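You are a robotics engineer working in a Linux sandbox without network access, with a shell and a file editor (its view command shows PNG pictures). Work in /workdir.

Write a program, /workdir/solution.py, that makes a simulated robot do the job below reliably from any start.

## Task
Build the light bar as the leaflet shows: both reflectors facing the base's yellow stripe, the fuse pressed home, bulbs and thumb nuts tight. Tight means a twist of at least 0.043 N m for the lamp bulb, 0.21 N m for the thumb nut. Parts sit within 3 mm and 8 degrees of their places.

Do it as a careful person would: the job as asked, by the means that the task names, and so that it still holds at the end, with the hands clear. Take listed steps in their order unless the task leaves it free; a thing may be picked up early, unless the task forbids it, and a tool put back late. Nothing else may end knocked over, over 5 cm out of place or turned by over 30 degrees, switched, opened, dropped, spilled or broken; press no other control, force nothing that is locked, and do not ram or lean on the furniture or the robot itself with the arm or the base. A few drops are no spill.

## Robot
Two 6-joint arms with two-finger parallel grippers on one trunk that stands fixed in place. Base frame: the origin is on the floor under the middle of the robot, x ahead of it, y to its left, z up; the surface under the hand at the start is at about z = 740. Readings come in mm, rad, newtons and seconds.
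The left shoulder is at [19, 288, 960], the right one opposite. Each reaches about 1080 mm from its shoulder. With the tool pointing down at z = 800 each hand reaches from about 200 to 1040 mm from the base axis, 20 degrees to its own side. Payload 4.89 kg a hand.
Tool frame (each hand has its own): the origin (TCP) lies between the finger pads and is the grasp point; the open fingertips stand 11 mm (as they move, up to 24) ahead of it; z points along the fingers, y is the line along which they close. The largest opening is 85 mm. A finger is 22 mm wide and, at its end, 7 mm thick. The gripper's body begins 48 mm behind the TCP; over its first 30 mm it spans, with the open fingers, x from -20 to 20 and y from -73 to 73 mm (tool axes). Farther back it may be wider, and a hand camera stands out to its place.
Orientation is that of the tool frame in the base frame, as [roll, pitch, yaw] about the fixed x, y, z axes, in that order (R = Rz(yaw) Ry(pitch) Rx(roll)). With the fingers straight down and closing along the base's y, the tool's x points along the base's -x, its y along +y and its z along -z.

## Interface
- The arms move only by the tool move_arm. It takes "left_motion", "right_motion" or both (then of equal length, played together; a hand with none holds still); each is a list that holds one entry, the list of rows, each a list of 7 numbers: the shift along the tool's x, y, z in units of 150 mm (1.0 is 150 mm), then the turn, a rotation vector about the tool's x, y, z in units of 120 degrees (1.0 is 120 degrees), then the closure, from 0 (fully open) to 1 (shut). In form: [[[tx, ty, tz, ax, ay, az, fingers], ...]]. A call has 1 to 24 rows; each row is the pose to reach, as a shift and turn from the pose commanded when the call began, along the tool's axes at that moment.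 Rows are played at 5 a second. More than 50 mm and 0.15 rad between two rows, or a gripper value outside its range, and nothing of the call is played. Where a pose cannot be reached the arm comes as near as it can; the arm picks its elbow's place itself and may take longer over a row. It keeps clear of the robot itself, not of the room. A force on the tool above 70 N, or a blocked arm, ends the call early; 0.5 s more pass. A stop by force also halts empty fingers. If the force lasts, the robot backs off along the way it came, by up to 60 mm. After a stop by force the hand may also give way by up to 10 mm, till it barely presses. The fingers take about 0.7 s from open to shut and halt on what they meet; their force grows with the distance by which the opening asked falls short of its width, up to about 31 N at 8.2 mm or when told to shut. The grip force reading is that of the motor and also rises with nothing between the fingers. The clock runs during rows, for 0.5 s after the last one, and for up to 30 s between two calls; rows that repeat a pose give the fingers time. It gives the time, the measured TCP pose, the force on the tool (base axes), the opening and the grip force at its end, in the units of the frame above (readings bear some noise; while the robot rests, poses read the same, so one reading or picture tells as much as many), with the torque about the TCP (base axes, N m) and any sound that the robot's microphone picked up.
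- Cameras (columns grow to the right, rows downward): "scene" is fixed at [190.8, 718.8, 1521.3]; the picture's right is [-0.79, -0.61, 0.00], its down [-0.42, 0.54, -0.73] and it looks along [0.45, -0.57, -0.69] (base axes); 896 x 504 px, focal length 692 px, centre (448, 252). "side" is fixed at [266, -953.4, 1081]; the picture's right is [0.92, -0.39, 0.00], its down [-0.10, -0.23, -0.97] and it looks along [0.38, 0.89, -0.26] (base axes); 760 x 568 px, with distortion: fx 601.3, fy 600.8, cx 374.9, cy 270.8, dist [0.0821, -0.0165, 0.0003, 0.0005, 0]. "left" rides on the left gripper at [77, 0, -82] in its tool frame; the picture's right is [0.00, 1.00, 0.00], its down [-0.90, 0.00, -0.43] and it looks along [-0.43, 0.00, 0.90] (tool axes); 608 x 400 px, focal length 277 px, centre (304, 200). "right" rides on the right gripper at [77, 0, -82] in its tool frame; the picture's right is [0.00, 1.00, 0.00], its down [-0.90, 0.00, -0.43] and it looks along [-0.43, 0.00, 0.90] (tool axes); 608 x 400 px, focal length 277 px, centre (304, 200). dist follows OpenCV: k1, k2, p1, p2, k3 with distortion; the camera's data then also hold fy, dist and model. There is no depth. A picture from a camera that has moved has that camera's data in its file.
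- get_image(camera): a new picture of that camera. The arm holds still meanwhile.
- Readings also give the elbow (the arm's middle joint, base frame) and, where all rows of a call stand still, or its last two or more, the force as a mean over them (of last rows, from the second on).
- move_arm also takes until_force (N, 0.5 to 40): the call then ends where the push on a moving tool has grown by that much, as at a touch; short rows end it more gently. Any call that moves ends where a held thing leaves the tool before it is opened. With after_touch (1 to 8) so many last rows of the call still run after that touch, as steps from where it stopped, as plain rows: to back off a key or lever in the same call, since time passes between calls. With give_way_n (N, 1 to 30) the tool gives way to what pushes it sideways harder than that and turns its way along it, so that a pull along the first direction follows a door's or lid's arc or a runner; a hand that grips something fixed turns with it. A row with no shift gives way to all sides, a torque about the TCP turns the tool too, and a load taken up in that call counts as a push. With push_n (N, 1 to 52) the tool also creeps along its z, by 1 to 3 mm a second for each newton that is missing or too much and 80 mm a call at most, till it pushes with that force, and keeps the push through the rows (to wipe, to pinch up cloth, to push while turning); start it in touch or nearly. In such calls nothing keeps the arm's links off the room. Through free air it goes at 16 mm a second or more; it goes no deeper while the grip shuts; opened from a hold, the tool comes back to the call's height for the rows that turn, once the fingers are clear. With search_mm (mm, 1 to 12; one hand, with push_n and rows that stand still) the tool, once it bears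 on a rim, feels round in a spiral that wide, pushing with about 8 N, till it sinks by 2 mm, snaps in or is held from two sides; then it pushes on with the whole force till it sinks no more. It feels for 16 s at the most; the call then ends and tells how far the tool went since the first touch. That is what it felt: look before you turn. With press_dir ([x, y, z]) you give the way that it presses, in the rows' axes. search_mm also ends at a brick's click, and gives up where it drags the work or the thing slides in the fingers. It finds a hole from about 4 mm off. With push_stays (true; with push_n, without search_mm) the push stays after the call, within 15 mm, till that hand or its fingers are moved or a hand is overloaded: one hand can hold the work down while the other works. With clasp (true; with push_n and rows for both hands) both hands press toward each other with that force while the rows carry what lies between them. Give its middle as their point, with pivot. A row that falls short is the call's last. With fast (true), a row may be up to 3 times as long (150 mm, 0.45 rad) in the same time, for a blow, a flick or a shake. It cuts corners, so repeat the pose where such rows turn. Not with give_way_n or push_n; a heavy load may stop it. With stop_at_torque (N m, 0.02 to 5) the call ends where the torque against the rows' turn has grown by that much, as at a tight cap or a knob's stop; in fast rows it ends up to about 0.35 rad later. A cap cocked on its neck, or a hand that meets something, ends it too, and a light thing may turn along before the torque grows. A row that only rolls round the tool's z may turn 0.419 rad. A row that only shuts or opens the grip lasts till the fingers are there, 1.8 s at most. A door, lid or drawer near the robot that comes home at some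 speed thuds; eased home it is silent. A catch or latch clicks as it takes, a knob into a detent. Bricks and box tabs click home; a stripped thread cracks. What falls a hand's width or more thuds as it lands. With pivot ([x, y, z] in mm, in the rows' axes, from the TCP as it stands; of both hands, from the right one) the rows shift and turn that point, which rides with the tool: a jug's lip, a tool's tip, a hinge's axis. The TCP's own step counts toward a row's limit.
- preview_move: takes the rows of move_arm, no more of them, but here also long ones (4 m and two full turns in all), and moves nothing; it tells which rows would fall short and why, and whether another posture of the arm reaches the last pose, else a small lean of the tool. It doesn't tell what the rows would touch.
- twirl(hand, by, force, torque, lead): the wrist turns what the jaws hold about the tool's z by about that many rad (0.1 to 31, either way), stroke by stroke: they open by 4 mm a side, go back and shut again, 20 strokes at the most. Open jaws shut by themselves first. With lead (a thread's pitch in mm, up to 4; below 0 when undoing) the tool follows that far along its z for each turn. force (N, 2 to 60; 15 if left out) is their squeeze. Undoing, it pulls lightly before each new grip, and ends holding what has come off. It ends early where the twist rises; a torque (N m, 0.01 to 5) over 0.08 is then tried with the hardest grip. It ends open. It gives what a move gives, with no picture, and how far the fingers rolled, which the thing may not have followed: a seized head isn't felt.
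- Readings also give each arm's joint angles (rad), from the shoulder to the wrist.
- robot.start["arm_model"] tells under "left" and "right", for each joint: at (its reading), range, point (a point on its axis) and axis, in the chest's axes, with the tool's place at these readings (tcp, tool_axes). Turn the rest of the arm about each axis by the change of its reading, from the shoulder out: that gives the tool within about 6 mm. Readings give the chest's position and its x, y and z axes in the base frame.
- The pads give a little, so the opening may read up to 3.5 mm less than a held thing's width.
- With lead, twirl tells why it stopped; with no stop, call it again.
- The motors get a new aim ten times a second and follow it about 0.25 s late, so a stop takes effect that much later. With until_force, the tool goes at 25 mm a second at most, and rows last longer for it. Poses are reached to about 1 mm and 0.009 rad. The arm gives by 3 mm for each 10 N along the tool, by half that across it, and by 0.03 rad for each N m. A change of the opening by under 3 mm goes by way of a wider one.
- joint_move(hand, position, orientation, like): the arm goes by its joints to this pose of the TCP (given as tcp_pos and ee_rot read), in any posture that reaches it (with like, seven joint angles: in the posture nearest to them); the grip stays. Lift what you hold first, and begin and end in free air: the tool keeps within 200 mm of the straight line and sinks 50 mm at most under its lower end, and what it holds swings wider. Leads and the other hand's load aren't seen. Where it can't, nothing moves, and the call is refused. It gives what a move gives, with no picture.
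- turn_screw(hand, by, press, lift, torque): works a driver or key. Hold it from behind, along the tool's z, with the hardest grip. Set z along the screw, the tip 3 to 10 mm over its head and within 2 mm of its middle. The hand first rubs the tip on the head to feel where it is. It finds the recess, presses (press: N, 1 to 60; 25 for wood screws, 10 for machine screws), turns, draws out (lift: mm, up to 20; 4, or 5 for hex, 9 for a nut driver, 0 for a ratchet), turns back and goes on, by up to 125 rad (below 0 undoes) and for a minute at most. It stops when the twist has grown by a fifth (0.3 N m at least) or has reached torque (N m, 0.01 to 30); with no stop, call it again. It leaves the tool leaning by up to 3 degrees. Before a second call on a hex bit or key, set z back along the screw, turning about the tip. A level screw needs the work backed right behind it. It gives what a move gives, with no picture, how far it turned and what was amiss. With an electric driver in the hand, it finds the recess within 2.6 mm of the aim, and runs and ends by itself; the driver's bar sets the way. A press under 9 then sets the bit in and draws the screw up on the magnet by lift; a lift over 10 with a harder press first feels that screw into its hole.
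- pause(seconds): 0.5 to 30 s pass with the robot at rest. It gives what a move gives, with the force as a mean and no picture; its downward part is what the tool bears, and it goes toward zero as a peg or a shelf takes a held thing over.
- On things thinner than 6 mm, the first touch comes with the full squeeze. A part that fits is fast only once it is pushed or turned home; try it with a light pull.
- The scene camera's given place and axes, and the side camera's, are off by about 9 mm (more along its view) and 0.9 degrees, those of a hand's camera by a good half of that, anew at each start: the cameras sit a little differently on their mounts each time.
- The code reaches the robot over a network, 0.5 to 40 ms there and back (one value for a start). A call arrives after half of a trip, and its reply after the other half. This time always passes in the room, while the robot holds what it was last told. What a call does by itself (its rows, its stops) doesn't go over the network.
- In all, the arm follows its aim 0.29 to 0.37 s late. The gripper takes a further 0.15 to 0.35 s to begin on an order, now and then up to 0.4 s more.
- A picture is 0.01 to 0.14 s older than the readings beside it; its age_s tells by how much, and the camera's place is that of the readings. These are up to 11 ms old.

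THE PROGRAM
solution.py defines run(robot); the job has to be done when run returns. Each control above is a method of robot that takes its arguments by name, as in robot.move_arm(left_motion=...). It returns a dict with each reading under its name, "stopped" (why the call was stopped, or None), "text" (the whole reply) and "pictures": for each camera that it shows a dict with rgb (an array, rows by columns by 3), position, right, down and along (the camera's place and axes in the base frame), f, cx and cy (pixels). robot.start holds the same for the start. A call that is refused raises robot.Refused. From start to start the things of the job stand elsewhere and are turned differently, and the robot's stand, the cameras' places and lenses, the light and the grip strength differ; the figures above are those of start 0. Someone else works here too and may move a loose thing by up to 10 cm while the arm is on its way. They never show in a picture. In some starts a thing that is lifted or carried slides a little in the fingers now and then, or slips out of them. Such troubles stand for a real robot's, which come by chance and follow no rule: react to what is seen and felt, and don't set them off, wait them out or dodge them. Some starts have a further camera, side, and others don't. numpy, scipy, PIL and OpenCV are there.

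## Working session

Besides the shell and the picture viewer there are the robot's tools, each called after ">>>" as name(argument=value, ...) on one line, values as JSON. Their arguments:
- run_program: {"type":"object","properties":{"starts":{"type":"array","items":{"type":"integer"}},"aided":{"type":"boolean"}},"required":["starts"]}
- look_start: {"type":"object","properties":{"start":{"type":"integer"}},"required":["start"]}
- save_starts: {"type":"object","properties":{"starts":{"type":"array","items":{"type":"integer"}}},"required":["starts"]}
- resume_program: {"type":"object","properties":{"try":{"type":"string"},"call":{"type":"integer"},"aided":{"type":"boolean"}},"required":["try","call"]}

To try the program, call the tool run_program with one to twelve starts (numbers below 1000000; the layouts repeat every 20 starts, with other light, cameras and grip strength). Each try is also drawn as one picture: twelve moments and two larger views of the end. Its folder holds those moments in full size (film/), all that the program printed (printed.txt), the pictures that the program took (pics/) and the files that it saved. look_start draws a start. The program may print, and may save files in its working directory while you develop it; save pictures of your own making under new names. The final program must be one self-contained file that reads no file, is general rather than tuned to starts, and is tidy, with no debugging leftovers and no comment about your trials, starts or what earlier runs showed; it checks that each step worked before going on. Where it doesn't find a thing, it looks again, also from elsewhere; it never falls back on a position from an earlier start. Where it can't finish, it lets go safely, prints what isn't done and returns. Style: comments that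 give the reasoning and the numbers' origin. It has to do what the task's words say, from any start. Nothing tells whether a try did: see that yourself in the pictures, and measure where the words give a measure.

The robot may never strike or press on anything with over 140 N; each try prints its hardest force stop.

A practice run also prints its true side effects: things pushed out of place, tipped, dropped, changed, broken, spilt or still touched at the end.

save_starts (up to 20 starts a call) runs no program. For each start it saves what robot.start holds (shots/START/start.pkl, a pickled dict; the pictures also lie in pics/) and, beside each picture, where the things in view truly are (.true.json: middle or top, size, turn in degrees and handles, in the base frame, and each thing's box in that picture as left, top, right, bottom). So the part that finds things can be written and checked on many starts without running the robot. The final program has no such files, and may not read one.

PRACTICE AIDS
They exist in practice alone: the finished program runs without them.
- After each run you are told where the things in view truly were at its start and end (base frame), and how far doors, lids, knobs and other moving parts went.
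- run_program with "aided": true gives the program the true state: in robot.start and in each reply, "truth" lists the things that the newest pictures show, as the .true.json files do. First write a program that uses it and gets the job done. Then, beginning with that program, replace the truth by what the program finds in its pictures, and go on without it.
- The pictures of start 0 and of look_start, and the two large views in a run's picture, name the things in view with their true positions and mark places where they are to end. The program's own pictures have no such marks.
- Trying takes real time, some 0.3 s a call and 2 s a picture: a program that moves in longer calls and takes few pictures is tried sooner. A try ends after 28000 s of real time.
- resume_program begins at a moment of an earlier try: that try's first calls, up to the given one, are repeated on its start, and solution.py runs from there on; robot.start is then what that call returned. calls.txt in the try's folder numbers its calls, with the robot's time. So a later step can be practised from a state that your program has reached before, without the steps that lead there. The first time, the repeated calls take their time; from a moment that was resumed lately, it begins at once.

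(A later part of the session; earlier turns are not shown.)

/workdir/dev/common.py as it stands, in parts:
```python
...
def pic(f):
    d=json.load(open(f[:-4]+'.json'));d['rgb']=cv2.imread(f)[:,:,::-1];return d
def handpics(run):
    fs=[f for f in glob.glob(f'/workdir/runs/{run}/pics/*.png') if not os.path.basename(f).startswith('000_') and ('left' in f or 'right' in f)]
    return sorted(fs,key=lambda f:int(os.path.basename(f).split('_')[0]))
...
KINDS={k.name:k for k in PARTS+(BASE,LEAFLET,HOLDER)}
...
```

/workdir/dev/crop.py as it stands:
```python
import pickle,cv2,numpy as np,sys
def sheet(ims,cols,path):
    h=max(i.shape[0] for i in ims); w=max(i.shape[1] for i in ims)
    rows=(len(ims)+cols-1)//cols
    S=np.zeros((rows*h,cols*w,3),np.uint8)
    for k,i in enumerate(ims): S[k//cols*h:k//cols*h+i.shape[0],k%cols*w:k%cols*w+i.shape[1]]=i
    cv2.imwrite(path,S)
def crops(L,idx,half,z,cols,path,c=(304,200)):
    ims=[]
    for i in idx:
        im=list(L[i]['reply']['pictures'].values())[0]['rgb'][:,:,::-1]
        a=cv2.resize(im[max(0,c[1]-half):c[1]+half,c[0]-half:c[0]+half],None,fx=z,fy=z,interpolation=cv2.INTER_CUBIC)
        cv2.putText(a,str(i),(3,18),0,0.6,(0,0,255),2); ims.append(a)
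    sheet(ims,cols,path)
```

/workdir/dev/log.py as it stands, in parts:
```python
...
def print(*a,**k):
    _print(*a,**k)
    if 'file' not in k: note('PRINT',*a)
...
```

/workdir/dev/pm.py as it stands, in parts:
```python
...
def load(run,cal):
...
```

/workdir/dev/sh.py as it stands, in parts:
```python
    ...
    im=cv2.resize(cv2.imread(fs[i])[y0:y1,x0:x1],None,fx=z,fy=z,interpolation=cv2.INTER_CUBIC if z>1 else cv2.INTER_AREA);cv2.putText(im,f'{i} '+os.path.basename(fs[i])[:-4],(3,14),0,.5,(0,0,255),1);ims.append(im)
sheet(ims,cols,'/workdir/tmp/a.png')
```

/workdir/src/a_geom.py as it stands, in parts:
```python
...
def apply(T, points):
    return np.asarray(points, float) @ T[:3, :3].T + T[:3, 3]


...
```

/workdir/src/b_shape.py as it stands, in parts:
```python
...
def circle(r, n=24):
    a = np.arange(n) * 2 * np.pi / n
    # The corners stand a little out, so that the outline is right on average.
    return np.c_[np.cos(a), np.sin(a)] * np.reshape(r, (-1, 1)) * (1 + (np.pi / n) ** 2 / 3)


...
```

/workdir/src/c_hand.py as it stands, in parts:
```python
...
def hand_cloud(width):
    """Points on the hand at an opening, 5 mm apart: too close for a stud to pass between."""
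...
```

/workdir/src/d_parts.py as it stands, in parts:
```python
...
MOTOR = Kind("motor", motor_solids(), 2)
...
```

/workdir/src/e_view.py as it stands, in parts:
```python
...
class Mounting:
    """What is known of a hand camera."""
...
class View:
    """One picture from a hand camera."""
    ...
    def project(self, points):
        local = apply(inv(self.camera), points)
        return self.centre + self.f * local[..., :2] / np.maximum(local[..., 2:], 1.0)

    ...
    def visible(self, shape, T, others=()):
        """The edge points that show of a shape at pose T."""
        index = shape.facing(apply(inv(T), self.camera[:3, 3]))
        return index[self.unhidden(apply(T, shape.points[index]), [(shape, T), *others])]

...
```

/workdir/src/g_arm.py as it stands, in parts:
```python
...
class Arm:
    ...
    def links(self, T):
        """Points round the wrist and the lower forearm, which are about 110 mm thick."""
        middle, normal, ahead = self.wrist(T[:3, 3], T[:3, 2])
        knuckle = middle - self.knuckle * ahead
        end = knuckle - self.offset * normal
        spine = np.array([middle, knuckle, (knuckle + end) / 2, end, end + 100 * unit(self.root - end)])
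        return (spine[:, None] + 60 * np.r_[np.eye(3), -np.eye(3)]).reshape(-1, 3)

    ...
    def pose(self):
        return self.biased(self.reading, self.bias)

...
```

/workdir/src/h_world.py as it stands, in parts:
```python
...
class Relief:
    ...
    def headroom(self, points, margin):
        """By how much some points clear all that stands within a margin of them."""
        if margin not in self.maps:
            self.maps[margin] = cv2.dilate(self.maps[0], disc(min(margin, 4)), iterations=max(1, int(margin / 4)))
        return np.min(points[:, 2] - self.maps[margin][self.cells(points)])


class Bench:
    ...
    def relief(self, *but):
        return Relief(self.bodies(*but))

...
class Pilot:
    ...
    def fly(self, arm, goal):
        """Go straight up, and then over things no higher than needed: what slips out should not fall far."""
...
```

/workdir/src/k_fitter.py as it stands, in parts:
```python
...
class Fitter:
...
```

```bash
cd /workdir/dev && cat >> common.py <<'EOF'
def run_views(run,idx=None):
    L=pickle.load(open(f'/workdir/runs/{run}/views.pkl','rb'));fs=handpics(run)[-len(L):];V={}
    for i in (range(len(L)) if idx is None else idx):
        l=L[i];m=Mounting();m.offset=l['offset'];m.slack=l['slack'];m.bench=l['bench'];v=View(pic(fs[i]),m,l['width']);v.log=l;v.i=i
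        v.things=[(KINDS[n],v.tool@l['in_hand'] if j==l['load'] else T) for j,(n,T,lost,seated) in enumerate(l['things']) if not lost]
        v.load=(KINDS[l['things'][l['load']][0]],v.tool@l['in_hand']) if l['load'] else None
        V[i]=v
    return V
EOF
cat > sv.py <<'EOF'
# sv.py run cols zoom x0 x1 y0 y1 [o] idx... : views with optional overlay of what was believed
from common import *
run=sys.argv[1];cols=int(sys.argv[2]);z=float(sys.argv[3]);x0,x1,y0,y1=map(int,sys.argv[4:8]);ims=[]
for i,v in run_views(run,[int(a) for a in sys.argv[8:] if a!='o']).items():
    im=cv2.resize(v.rgb[y0:y1,x0:x1,::-1],None,fx=z,fy=z,interpolation=cv2.INTER_CUBIC if z>1 else cv2.INTER_AREA);cv2.putText(im,f"{i} c{v.log['call']}",(3,14),0,.5,(0,0,255),1)
    if 'o' in sys.argv:
        O=[(k.shape,T) for k,T in v.things]
        for k,T in v.things:
            for p in (v.project(apply(T,k.shape.points[v.visible(k.shape,T,O)]))-[x0,y0]+.5)*z-.5: cv2.circle(im,tuple(int(round(q*4)) for q in p),2,(255,0,255),-1,cv2.LINE_AA,2)
    ims.append(im)
sheet(ims,cols,'/workdir/tmp/a.png')
EOF
grep -E "^## (=====|view)" ../runs/009_start0/log.txt | tr '\n' ' ' | sed 's/## view//g; s/## =====/\n/g'
```

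```text
 0  1  2  3  4  5  6  7  8  9  10  11  12  13  14  15  16  17  18  19  20  21  22  23  24  25  26  27  28 
 bush  29  30  31  32  33 
 bush  34  35  36  37  38 
 gear  39  40  41  42  43 
 gear  44  45  46  47  48 
 motor  49  50  51  52  53 
 motor  54  55  56  57  58 
 bulb  59  60  61  62  63 
 bulb  64  65  66  67  68 
 reflector  69  70  71  72  73  74 
 reflector  75  76  77  78  79  80 
 fuse  81  82  83  84  85  86 
 mirror  87  88  89  90  91 
 red dome  92  93  94  95  96  97 
 amber dome  98  99  100  101  102  103 
 cover  104  105 
 cover  106  107  108  109  110  111  112  113  114  115  116  117  118  119  120  121  122  123  124  125  126  127  128  129  130  131  132  133  134  135  136  137  138  139  140  141  142  143  144  145  146  147  148  149  150  151  152  153  154  155  156 
 thumb nut  157  158  159  160  161 
 thumb nut  162  163  164  165  166 
```

```bash
cd /workdir/dev && python sv.py 009_start0 3 .87 0 608 0 400 49 50 69 81 82 83 84 85 86 95 96 97; cd ../runs/009_start0; grep -A28 "checkpoint 194" log.txt | cut -c1-220; grep -E "twirl|push_n|search" log.txt | grep -v "^##" | cut -c1-420 | sed -E "s/'press_dir': \[[^]]*\]//"
```

```text
## checkpoint 194
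## ===== motor
195 move_arm left 22 {} t=363.4 [420.5, 557.8, 1050.9] [-3.14, 0.002, 3.138] F [-0.7, -0.5, 0.4] M [-0.01, -0.02, 0.0] w 84.7 0.0  
196 move_arm left 1 {} t=364.3 [419.7, 560.2, 1049.1] [3.141, -0.002, 3.14] F [0.2, -0.2, -0.8] M [0.0, 0.02, 0.0] w 84.7 0.0  
197 move_arm right 22 {} t=369.4 [452.1, -281.5, 855.7] [-3.017, -0.466, -0.82] F [-0.1, 0.8, 0.0] M [-0.02, -0.03, -0.02] w 84.9 0.0  
198 move_arm right 3 {} t=370.6 [457.3, -252.1, 822.6] [-3.14, -0.522, -0.55] F [-0.2, 0.1, 0.8] M [0.0, -0.01, 0.03] w 84.9 0.2  
199 pause {'seconds': 0.5}
200 get_image {'camera': 'right'}
## view 49
## sight motor [ 0.14 -0.22 -0.  ] [0.   0.   0.28] 0.66
## move right 1.74 24 30.0 [ 740.92 -127.27  759.5 ]
201 move_arm right 2 {} t=373.5 [457.3, -252.2, 822.5] [-3.141, -0.522, -0.55] F [0.4, -0.1, 0.4] M [0.02, -0.03, -0.01] w 36.0 0.0  
202 move_arm right 6 {} t=375.4 [457.4, -252.2, 800.3] [3.138, -0.531, -0.539] F [-1.6, -0.3, 0.4] M [0.0, 0.0, 0.03] w 36.0 0.1  
203 move_arm right 2 {'until_force': 4} t=377.1 [458.0, -251.4, 773.5] [-3.141, -0.52, -0.541] F [0.5, -0.7, -0.9] M [-0.04, -0.05, -0.04] w 36.0 0.0  
204 move_arm right 2 {} t=378.2 [458.1, -251.5, 772.6] [3.138, -0.529, -0.539] F [0.0, -0.1, -0.2] M [-0.01, -0.03, -0.02] w 36.0 0.0  
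205 move_arm right 2 {} t=379.2 [458.1, -251.5, 772.6] [3.138, -0.529, -0.539] F [0.3, 0.0, 1.2] M [0.02, -0.01, 0.02] w 36.0 0.0  
206 move_arm right 2 {} t=380.3 [458.1, -251.5, 772.6] [3.138, -0.529, -0.539] F [-0.3, 0.9, 0.5] M [-0.02, 0.01, -0.03] w 36.0 0.0  
207 move_arm right 2 {} t=381.4 [458.1, -251.5, 772.6] [3.138, -0.529, -0.539] F [0.6, 0.8, 0.4] M [0.01, -0.01, -0.07] w 36.0 0.0  
208 move_arm right 2 {} t=382.4 [458.1, -251.5, 772.6] [3.138, -0.529, -0.539] F [-0.5, -1.6, 1.0] M [0.0, 0.0, 0.03] w 36.0 0.0  
209 move_arm right 2 {} t=383.9 [457.3, -252.0, 772.5] [3.138, -0.529, -0.539] F [-0.1, -1.2, 0.5] M [-0.02, -0.04, -0.03] w 24.4 30.8  
## gripped 24.4 24
210 move_arm right 22 {} t=389.1 [711.4, -154.3, 851.8] [3.002, -0.332, -2.62] F [-0.4, 0.4, -0.7] M [0.0, -0.04, 0.0] w 24.4 30.5  
211 move_arm right 5 {} t=390.7 [770.1, -128.8, 843.7] [3.14, -0.525, 3.115] F [-0.2, -0.7, -0.2] M [0.0, -0.02, -0.05] w 24.4 31.2  
212 pause {'seconds': 0.5}
213 get_image {'camera': 'right'}
## view 50
## sight motor [-0.17  0.14 -0.  ] [-0.    0.   -0.04] 0.6
## sight base [ 0.85  0.01 -0.  ] [ 0.   -0.    0.05] 0.73
214 move_arm right 2 {} t=393.0 [771.7, -129.0, 844.5] [3.139, -0.525, 3.124] F [0.4, 0.5, -0.7] M [0.01, -0.03, 0.02] w 24.4 30.8  
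110 move_arm right 16 {'push_n': 4, } t=203.5 [716.1, -160.8, 792.8] [3.131, -0.004, 3.121] F [0.7, -0.3, -0.3] M [-0.01, 0.01, 0.02] w 32.9 30.9  
111 move_arm right 3 {'push_n': 6, , 'search_mm': 3} t=209.4 [715.1, -161.7, 780.2] [3.129, 0.0, 3.114] F [0.3, 1.1, 1.1] M [-0.01, 0.01, 0.01] w 32.9 30.5 stopped in row 3 (right hand): it sank and bears again, or is held from two sides; the commanded pose is now the measured one the right tool went since the first touch: [-1.0, -0.9, 0.1
137 move_arm right 15 {'push_n': 4, } t=244.9 [721.0, 49.3, 793.3] [-3.138, 0.004, 3.121] F [0.0, 0.0, -0.7] M [-0.01, 0.04, 0.02] w 32.2 30.5  
138 move_arm right 3 {'push_n': 6, , 'search_mm': 3} t=251.4 [720.3, 48.2, 779.6] [3.133, 0.0, 3.112] F [-0.1, 0.6, 0.2] M [0.02, -0.02, 0.02] w 32.1 30.2 stopped in row 3 (right hand): it sank and bears again, or is held from two sides; the commanded pose is now the measured one the right tool went since the first touch: [-0.7, -0.8, -0.1]
161 move_arm right 12 {'push_n': 4, } t=289.6 [715.9, -160.9, 796.3] [-3.14, -0.002, -1.59] F [0.0, -0.1, -0.3] M [-0.02, 0.01, -0.02] w 56.1 30.6  
162 move_arm right 3 {'push_n': 6, , 'search_mm': 3} t=296.2 [716.3, -162.2, 787.2] [3.142, 0.004, -1.59] F [-1.1, 0.9, 0.2] M [-0.01, 0.01, 0.0] w 56.1 31.2 stopped in row 3 (right hand): it sank and bears again, or is held from two sides; the commanded pose is now the measured one the right tool went since the first touch: [-0.2, -1.4, 0
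186 move_arm left 12 {'push_n': 4, } t=336.5 [721.4, 49.2, 793.3] [3.14, 0.004, -2.375] F [-0.5, -0.4, -0.1] M [-0.02, 0.01, 0.0] w 56.0 31.5  
187 move_arm left 3 {'push_n': 6, , 'search_mm': 3} t=350.5 [721.5, 49.1, 785.4] [-3.135, -0.002, -2.381] F [-0.5, 0.1, 1.7] M [0.0, -0.03, -0.01] w 56.0 31.5 stopped in row 3 (left hand): it sank and bears again, or is held from two sides; the commanded pose is now the measured one the left tool went since the first touch: [0.2, -0.2, 0.0
221 move_arm right 5 {'push_n': 4, } t=401.4 [771.3, -128.3, 794.3] [3.139, -0.527, 3.124] F [-2.9, -1.5, -1.0] M [-0.02, 0.06, 0.01] w 24.4 30.9  
222 move_arm right 3 {'push_n': 6, , 'search_mm': 3} t=412.7 [769.9, -128.9, 792.5] [3.136, -0.497, 3.124] F [0.3, 1.6, 0.6] M [0.03, 0.05, -0.06] w 24.4 30.7 stopped in row 3 (right hand): it sank and bears again, or is held from two sides; the commanded pose is now the measured one the right tool went since the first touch: [-1.4, -0.1, 0.
251 move_arm left 5 {'push_n': 4, } t=455.4 [761.3, 10.8, 801.3] [3.084, -0.216, 1.569] F [-1.6, 0.0, 2.2] M [0.03, 0.01, -0.02] w 29.8 30.3  
275 move_arm left 8 {'push_n': 4, } t=490.0 [716.2, -160.6, 833.4] [3.138, -0.024, 2.599] F [2.3, -2.9, -0.2] M [-0.09, -0.11, 0.03] w 18.8 30.5  
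278 twirl left  {'hand': 'left', 'by': 25, 'force': 12, 'torque': 0.07, 'lead': 3.0} t=550.6 [716.5, -161.2, 827.4] [3.142, -0.024, 2.536] F [0.3, 1.0, 0.6] M [0.02, 0.0, 0.0] w 28.5 0.2 the twist at the wrist rose to the torque asked for fingers rolled: 12.409 | strokes: 7
304 move_arm left 8 {'push_n': 4, } t=587.9 [719.6, 49.9, 831.7] [-3.14, 0.002, 2.592] F [-1.9, -0.3, 6.8] M [0.0, 0.08, -0.02] w 19.0 30.6  
307 twirl left  {'hand': 'left', 'by': 25, 'force': 12, 'torque': 0.07, 'lead': 3.0} t=647.8 [720.2, 49.6, 826.0] [3.14, 0.005, 2.55] F [0.0, -0.3, -0.5] M [-0.01, -0.02, 0.05] w 29.1 0.0 the twist at the wrist rose to the torque asked for fingers rolled: 12.322 | strokes: 7
349 move_arm right 9 {'push_n': 4, } t=706.3 [722.2, -161.4, 841.8] [3.133, 0.004, 3.117] F [-0.7, 0.2, -0.3] M [-0.05, 0.0, -0.01] w 52.0 30.3  
350 move_arm right 3 {'push_n': 6, , 'search_mm': 3} t=723.8 [722.8, -161.3, 837.8] [-3.131, 0.003, 3.077] F [0.2, 2.0, 4.8] M [0.24, -0.08, -0.02] w 52.0 31.2  the right tool went since the first touch: [0.5, -0.1, -0.2]
384 move_arm left 9 {'push_n': 4, } t=773.5 [727.6, 49.4, 839.8] [3.138, 0.004, 3.114] F [0.0, -1.0, -0.4] M [0.02, 0.02, 0.02] w 51.9 30.4  
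385 move_arm left 3 {'push_n': 6, , 'search_mm': 3} t=791.1 [728.9, 46.4, 835.8] [3.106, -0.009, 3.115] F [-2.1, 1.4, 7.4] M [0.01, 0.11, 0.02] w 51.9 30.8  the left tool went since the first touch: [1.3, -3.1, 0.1]
414 move_arm left 7 {'push_n': 4, } t=830.2 [650.9, -5.3, 813.9] [-3.046, -0.892, -0.087] F [-0.6, 0.1, 0.1] M [0.03, 0.02, 0.02] w 28.6 30.8  
425 move_arm left 8 {'push_n': 4, } t=847.4 [677.9, -5.2, 805.4] [3.14, 0.003, 1.545] F [1.2, -0.2, 0.6] M [-0.01, 0.0, -0.01] w 0.1 24.7  
426 move_arm left 8 {'push_n': 10, } t=849.6 [678.0, -5.1, 788.6] [3.138, 0.003, 1.545] F [-2.5, 1.1, 8.6] M [-0.01, 0.01, 0.01] w 0.1 21.2  
427 move_arm left 8 {'push_n': 20, } t=851.9 [678.1, -5.1, 788.5] [3.138, 0.002, 1.545] F [-4.7, 2.2, 18.7] M [0.08, 0.08, -0.01] w 0.1 21.0  
428 move_arm left 8 {'push_n': 30, } t=854.1 [678.2, -5.1, 788.4] [3.136, 0.002, 1.546] F [-8.7, 3.7, 29.2] M [0.14, 0.12, 0.01] w 0.1 20.6  
429 move_arm left 8 {'push_n': 40, } t=856.4 [678.3, -5.1, 788.4] [3.134, 0.002, 1.545] F [-10.8, 5.8, 38.9] M [0.2, 0.19, 0.0] w 0.1 20.7  
430 move_arm left 8 {'push_n': 4, } t=858.7 [678.4, -5.1, 788.6] [3.14, 0.003, 1.545] F [-0.1, -1.0, 3.2] M [0.03, 0.01, -0.02] w 0.1 25.2  
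458 move_arm left 8 {'push_n': 4, } t=900.3 [717.5, -55.8, 834.6] [3.138, 0.0, 2.332] F [0.7, 0.5, -1.0] M [0.02, -0.02, 0.0] w 26.1 30.9  
459 move_arm left 3 {'push_n': 6, , 'search_mm': 3} t=917.8 [715.6, -52.9, 832.4] [-3.129, 0.037, 2.333] F [4.9, -5.2, 6.7] M [-0.22, -0.38, 0.0] w 26.1 31.0  the left tool went since the first touch: [-2.0, 3.0, 0.3]
496 move_arm left 7 {'push_n': 4, } t=969.3 [719.7, 48.0, 886.1] [3.136, -0.002, 1.548] F [0.2, 0.2, 1.9] M [-0.19, 0.28, -0.02] w 12.0 30.7  
497 move_arm left 3 {'push_n': 6, , 'search_mm': 3} t=986.1 [720.9, 47.9, 884.9] [3.133, 0.002, 1.504] F [0.9, -0.1, 3.8] M [-0.3, 0.25, 0.06] w 12.3 30.8  the left tool went since the first touch: [1.1, -0.2, -1.0]
528 move_arm right 7 {'push_n': 4, } t=1032.3 [714.7, -159.4, 876.9] [3.14, 0.0, 1.55] F [0.4, 1.7, -1.9] M [0.19, -0.06, -0.02] w 12.1 30.8  
529 move_arm right 3 {'push_n': 6, , 'search_mm': 3} t=1047.8 [713.3, -157.6, 875.4] [3.129, 0.014, 1.545] F [2.2, 0.8, -0.9] M [0.02, -0.03, -0.02] w 12.1 30.9 stopped in row 3 (right hand): it sank and bears again, or is held from two sides; the commanded pose is now the measured one the right tool went since the first touch: [-1.9, 1.6,
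732 move_arm right 9 {'push_n': 4, } t=1345.0 [758.0, -56.5, 888.1] [3.138, -0.009, -2.639] F [-2.9, -2.8, 5.0] M [-0.03, 0.01, 0.01] w 27.7 30.0  
735 twirl right  {'hand': 'right', 'by': 25, 'force': 12, 'torque': 0.3, 'lead': 1.5} t=1412.4 [757.5, -56.6, 886.1] [3.131, -0.002, 0.855] F [0.3, -0.2, -0.5] M [0.0, 0.02, -0.03] w 41.9 0.0  fingers rolled: 18.5 | strokes: 7
736 twirl right  {'hand': 'right', 'by': 25, 'force': 12, 'torque': 0.3, 'lead': 1.5} t=1478.1 [758.5, -56.0, 884.4] [3.133, 0.002, 0.861] F [0.0, -0.1, -0.3] M [-0.02, -0.01, 0.0] w 41.9 0.0  fingers rolled: 15.708 | strokes: 6
737 twirl right  {'hand': 'right', 'by': 25, 'force': 12, 'torque': 0.3, 'lead': 1.5} t=1522.7 [758.1, -56.3, 884.9] [-3.133, 0.009, -3.035] F [0.0, -0.7, 0.0] M [0.01, 0.01, 0.01] w 41.7 0.1 the twist at the wrist rose to the torque asked for fingers rolled: 3.578 | strokes: 5
759 move_arm right 9 {'push_n': 4, } t=1552.8 [679.1, -54.1, 894.9] [3.14, 0.002, -2.639] F [-1.2, -1.3, 3.6] M [-0.04, 0.03, -0.01] w 27.9 31.0  
762 twirl right  {'hand': 'right', 'by': 25, 'force': 12, 'torque': 0.3, 'lead': 1.5} t=1620.1 [677.9, -54.7, 891.0] [3.129, 0.01, 0.848] F [-0.1, -0.5, 0.7] M [0.03, 0.02, -0.01] w 41.5 0.1  fingers rolled: 18.5 | strokes: 7
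763 twirl right  {'hand': 'right', 'by': 25, 'force': 12, 'torque': 0.3, 'lead': 1.5} t=1680.2 [677.9, -53.9, 892.8] [-3.123, 0.0, 3.025] F [-0.5, 0.2, -0.4] M [0.01, -0.03, 0.04] w 0.0 25.4 the grip shut on nothing fingers rolled: 7.592 | strokes: 4
```

View /workdir/tmp/a.png

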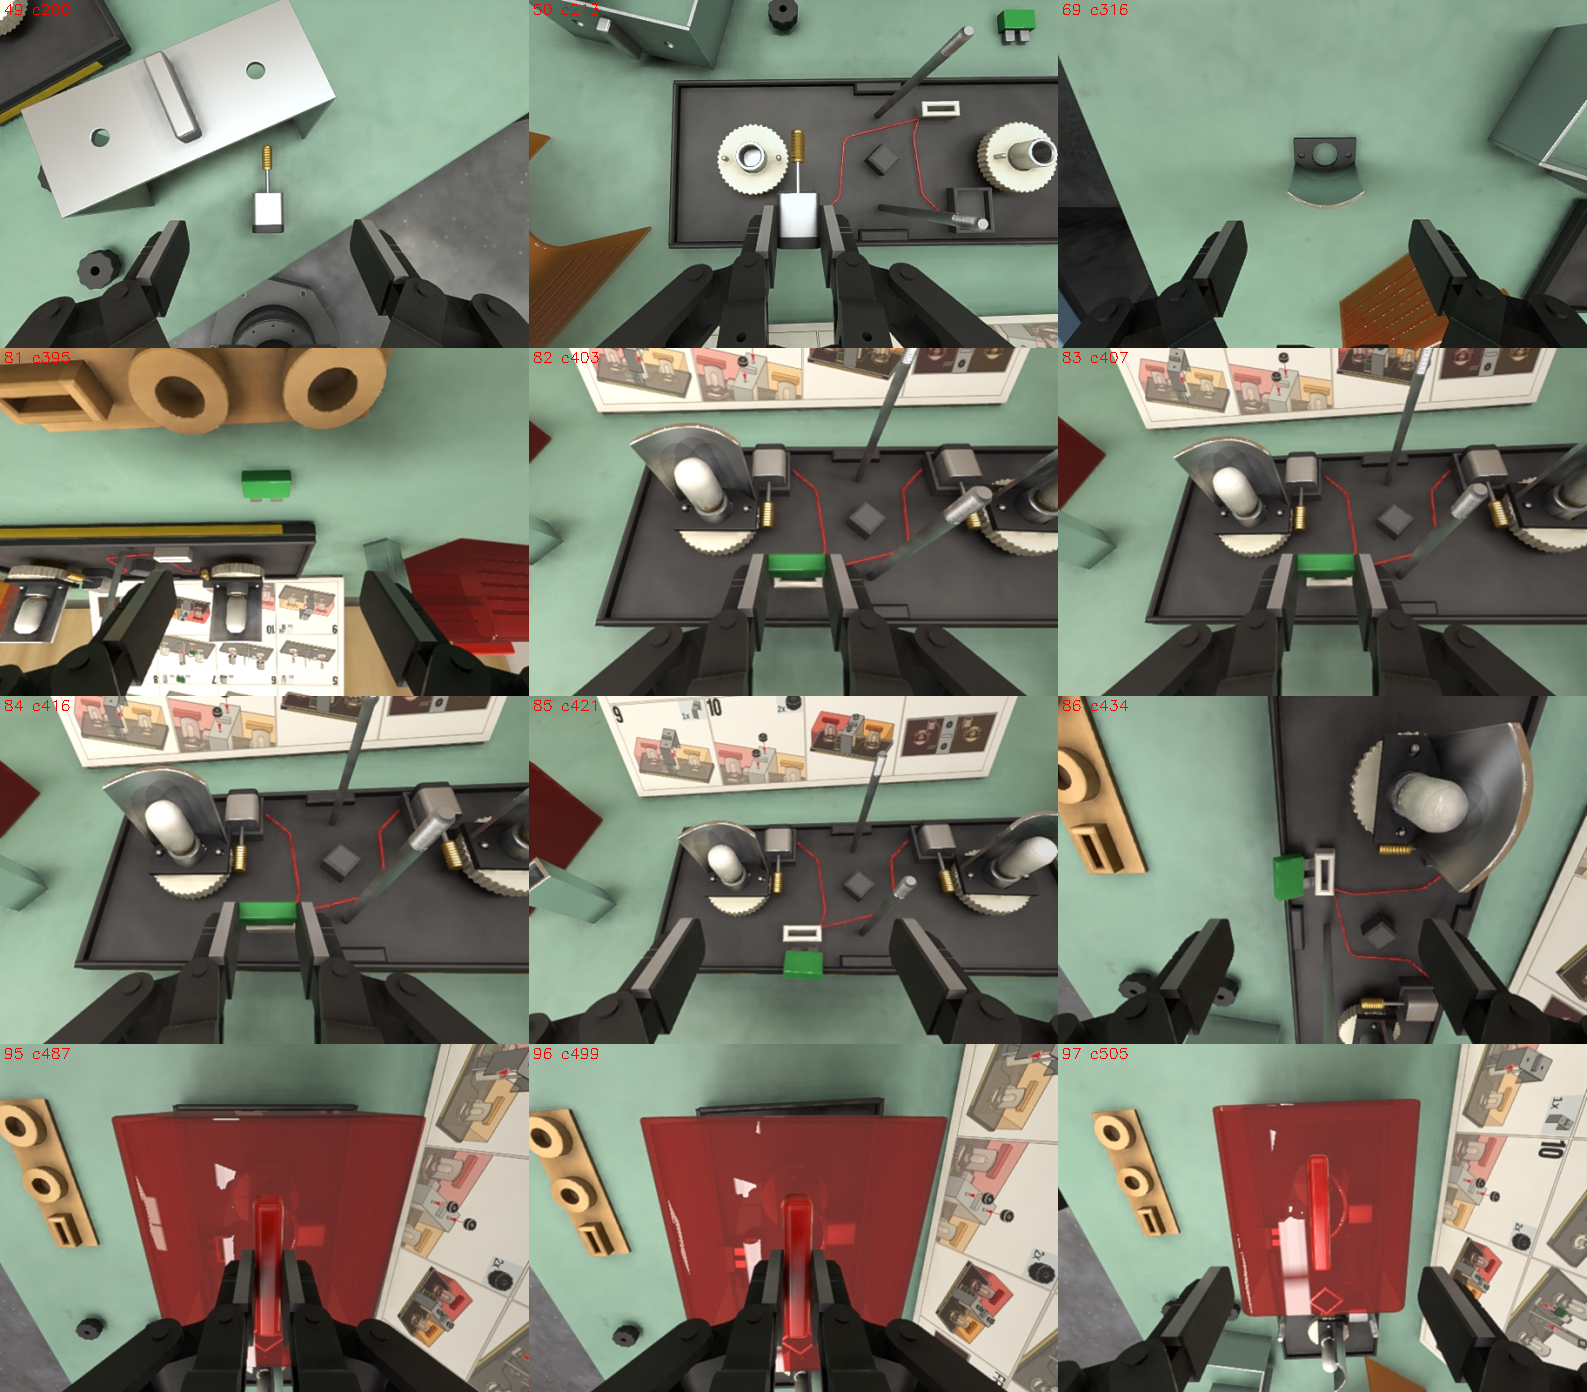

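```bash
cd /workdir/dev && cat >> common.py <<'EOF'
def fitter_at(run,ck,s):
    import types
    F=Fitter(types.SimpleNamespace(start=pickle.load(open(f'/workdir/shots/{s%20}/start.pkl','rb'))))
    d=pickle.load(open(f'/workdir/runs/{run}/ck{ck}.pkl','rb'));F.bench.outline=d['outline']
    for t,x in zip(F.bench.things,d['things']): vars(t).update(x)
    return F
EOF
cat > t2.py <<'EOF'
from pm import *
F=fitter_at('009_start0',194,0);V=run_views('009_start0',[50]);a=F.pilot.arms[1];l=V[50].log
a.load=F.bench.things[l['load']];a.in_hand=l['in_hand'];a.width=24.4
a.aim=pose(Rotation.from_euler('xyz',[3.138,-.529,-.539]).as_matrix(),[457.3,-252,772.5])
R=F.bench.relief(a.load)
def follow(P):
    for T in P: print(T[:3,3],Rotation.from_matrix(T[:3,:3]).as_euler('xyz'),[round(R.headroom(p,4)) for p in(apply(T,hand_cloud(24)),a.links(T),apply(T@a.in_hand,MOTOR.shape.points))])
a.follow=follow
F.pilot.fly(a,pose(Rotation.from_euler('xyz',[3.14,-.525,3.115]).as_matrix(),[770.1,-128.8,792]))
EOF
python t2.py; python sv.py 009_start0 4 1.9 200 410 130 330 o 31 36 41 56 61 72 89 158 159 163 164 165
```

```text
[ 457.3  -252.    779.61] [ 3.14 -0.53 -0.54] [13, 152, 8]
[ 457.3  -252.    786.71] [ 3.14 -0.53 -0.54] [21, 160, 15]
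[ 457.3  -252.    786.71] [ 3.14 -0.53 -0.54] [21, 160, 15]
[ 457.3  -252.    787.97] [ 3.14 -0.53 -0.54] [22, 160, 16]
[ 472.2  -246.13  789.25] [-3.1  -0.49 -0.67] [22, 166, 16]
[ 479.64 -243.2   833.09] [-3.08 -0.46 -0.73] [66, 198, 59]
[ 487.09 -240.27  876.94] [-3.06 -0.44 -0.8 ] [109, 232, 103]
[ 501.99 -234.4   879.71] [-3.03 -0.39 -0.92] [112, 242, 104]
[ 516.88 -228.53  882.38] [-3.02 -0.34 -1.04] [114, 252, 18]
[ 531.78 -222.67  884.83] [-3.02 -0.3  -1.16] [117, 262, 17]
[ 546.67 -216.8   886.94] [-3.02 -0.25 -1.28] [119, 272, 17]
[ 561.57 -210.93  888.62] [-3.04 -0.21 -1.39] [121, 280, 17]
[ 576.46 -205.07  889.81] [-3.07 -0.18 -1.51] [123, 288, 16]
[ 591.36 -199.2   890.43] [-3.09 -0.16 -1.64] [124, 289, 16]
[ 606.25 -193.33  890.51] [-3.13 -0.15 -1.76] [125, 301, 103]
[ 621.15 -187.47  890.51] [ 3.12 -0.15 -1.88] [106, 251, 103]
[ 636.04 -181.6   890.51] [ 3.09 -0.16 -2.  ] [105, 255, 94]
[ 650.94 -175.73  851.05] [ 3.06 -0.18 -2.13] [68, 242, 53]
[ 665.83 -169.87  851.05] [ 3.03 -0.21 -2.25] [69, 197, 52]
[ 680.73 -164.    851.05] [ 3.01 -0.24 -2.38] [49, 188, 44]
[ 695.62 -158.13  851.05] [ 3.   -0.29 -2.5 ] [34, 201, 29]
[ 710.52 -152.27  851.05] [ 3.   -0.33 -2.63] [34, 252, 26]
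[ 725.41 -146.4   851.05] [ 3.02 -0.38 -2.76] [34, 219, 26]
[ 740.31 -140.53  851.05] [ 3.04 -0.43 -2.89] [42, 219, 27]
[ 755.2  -134.67  851.05] [ 3.09 -0.48 -3.02] [55, 182, 42]
[ 770.1  -128.8   842.61] [ 3.14 -0.52  3.11] [53, 129, 43]
```

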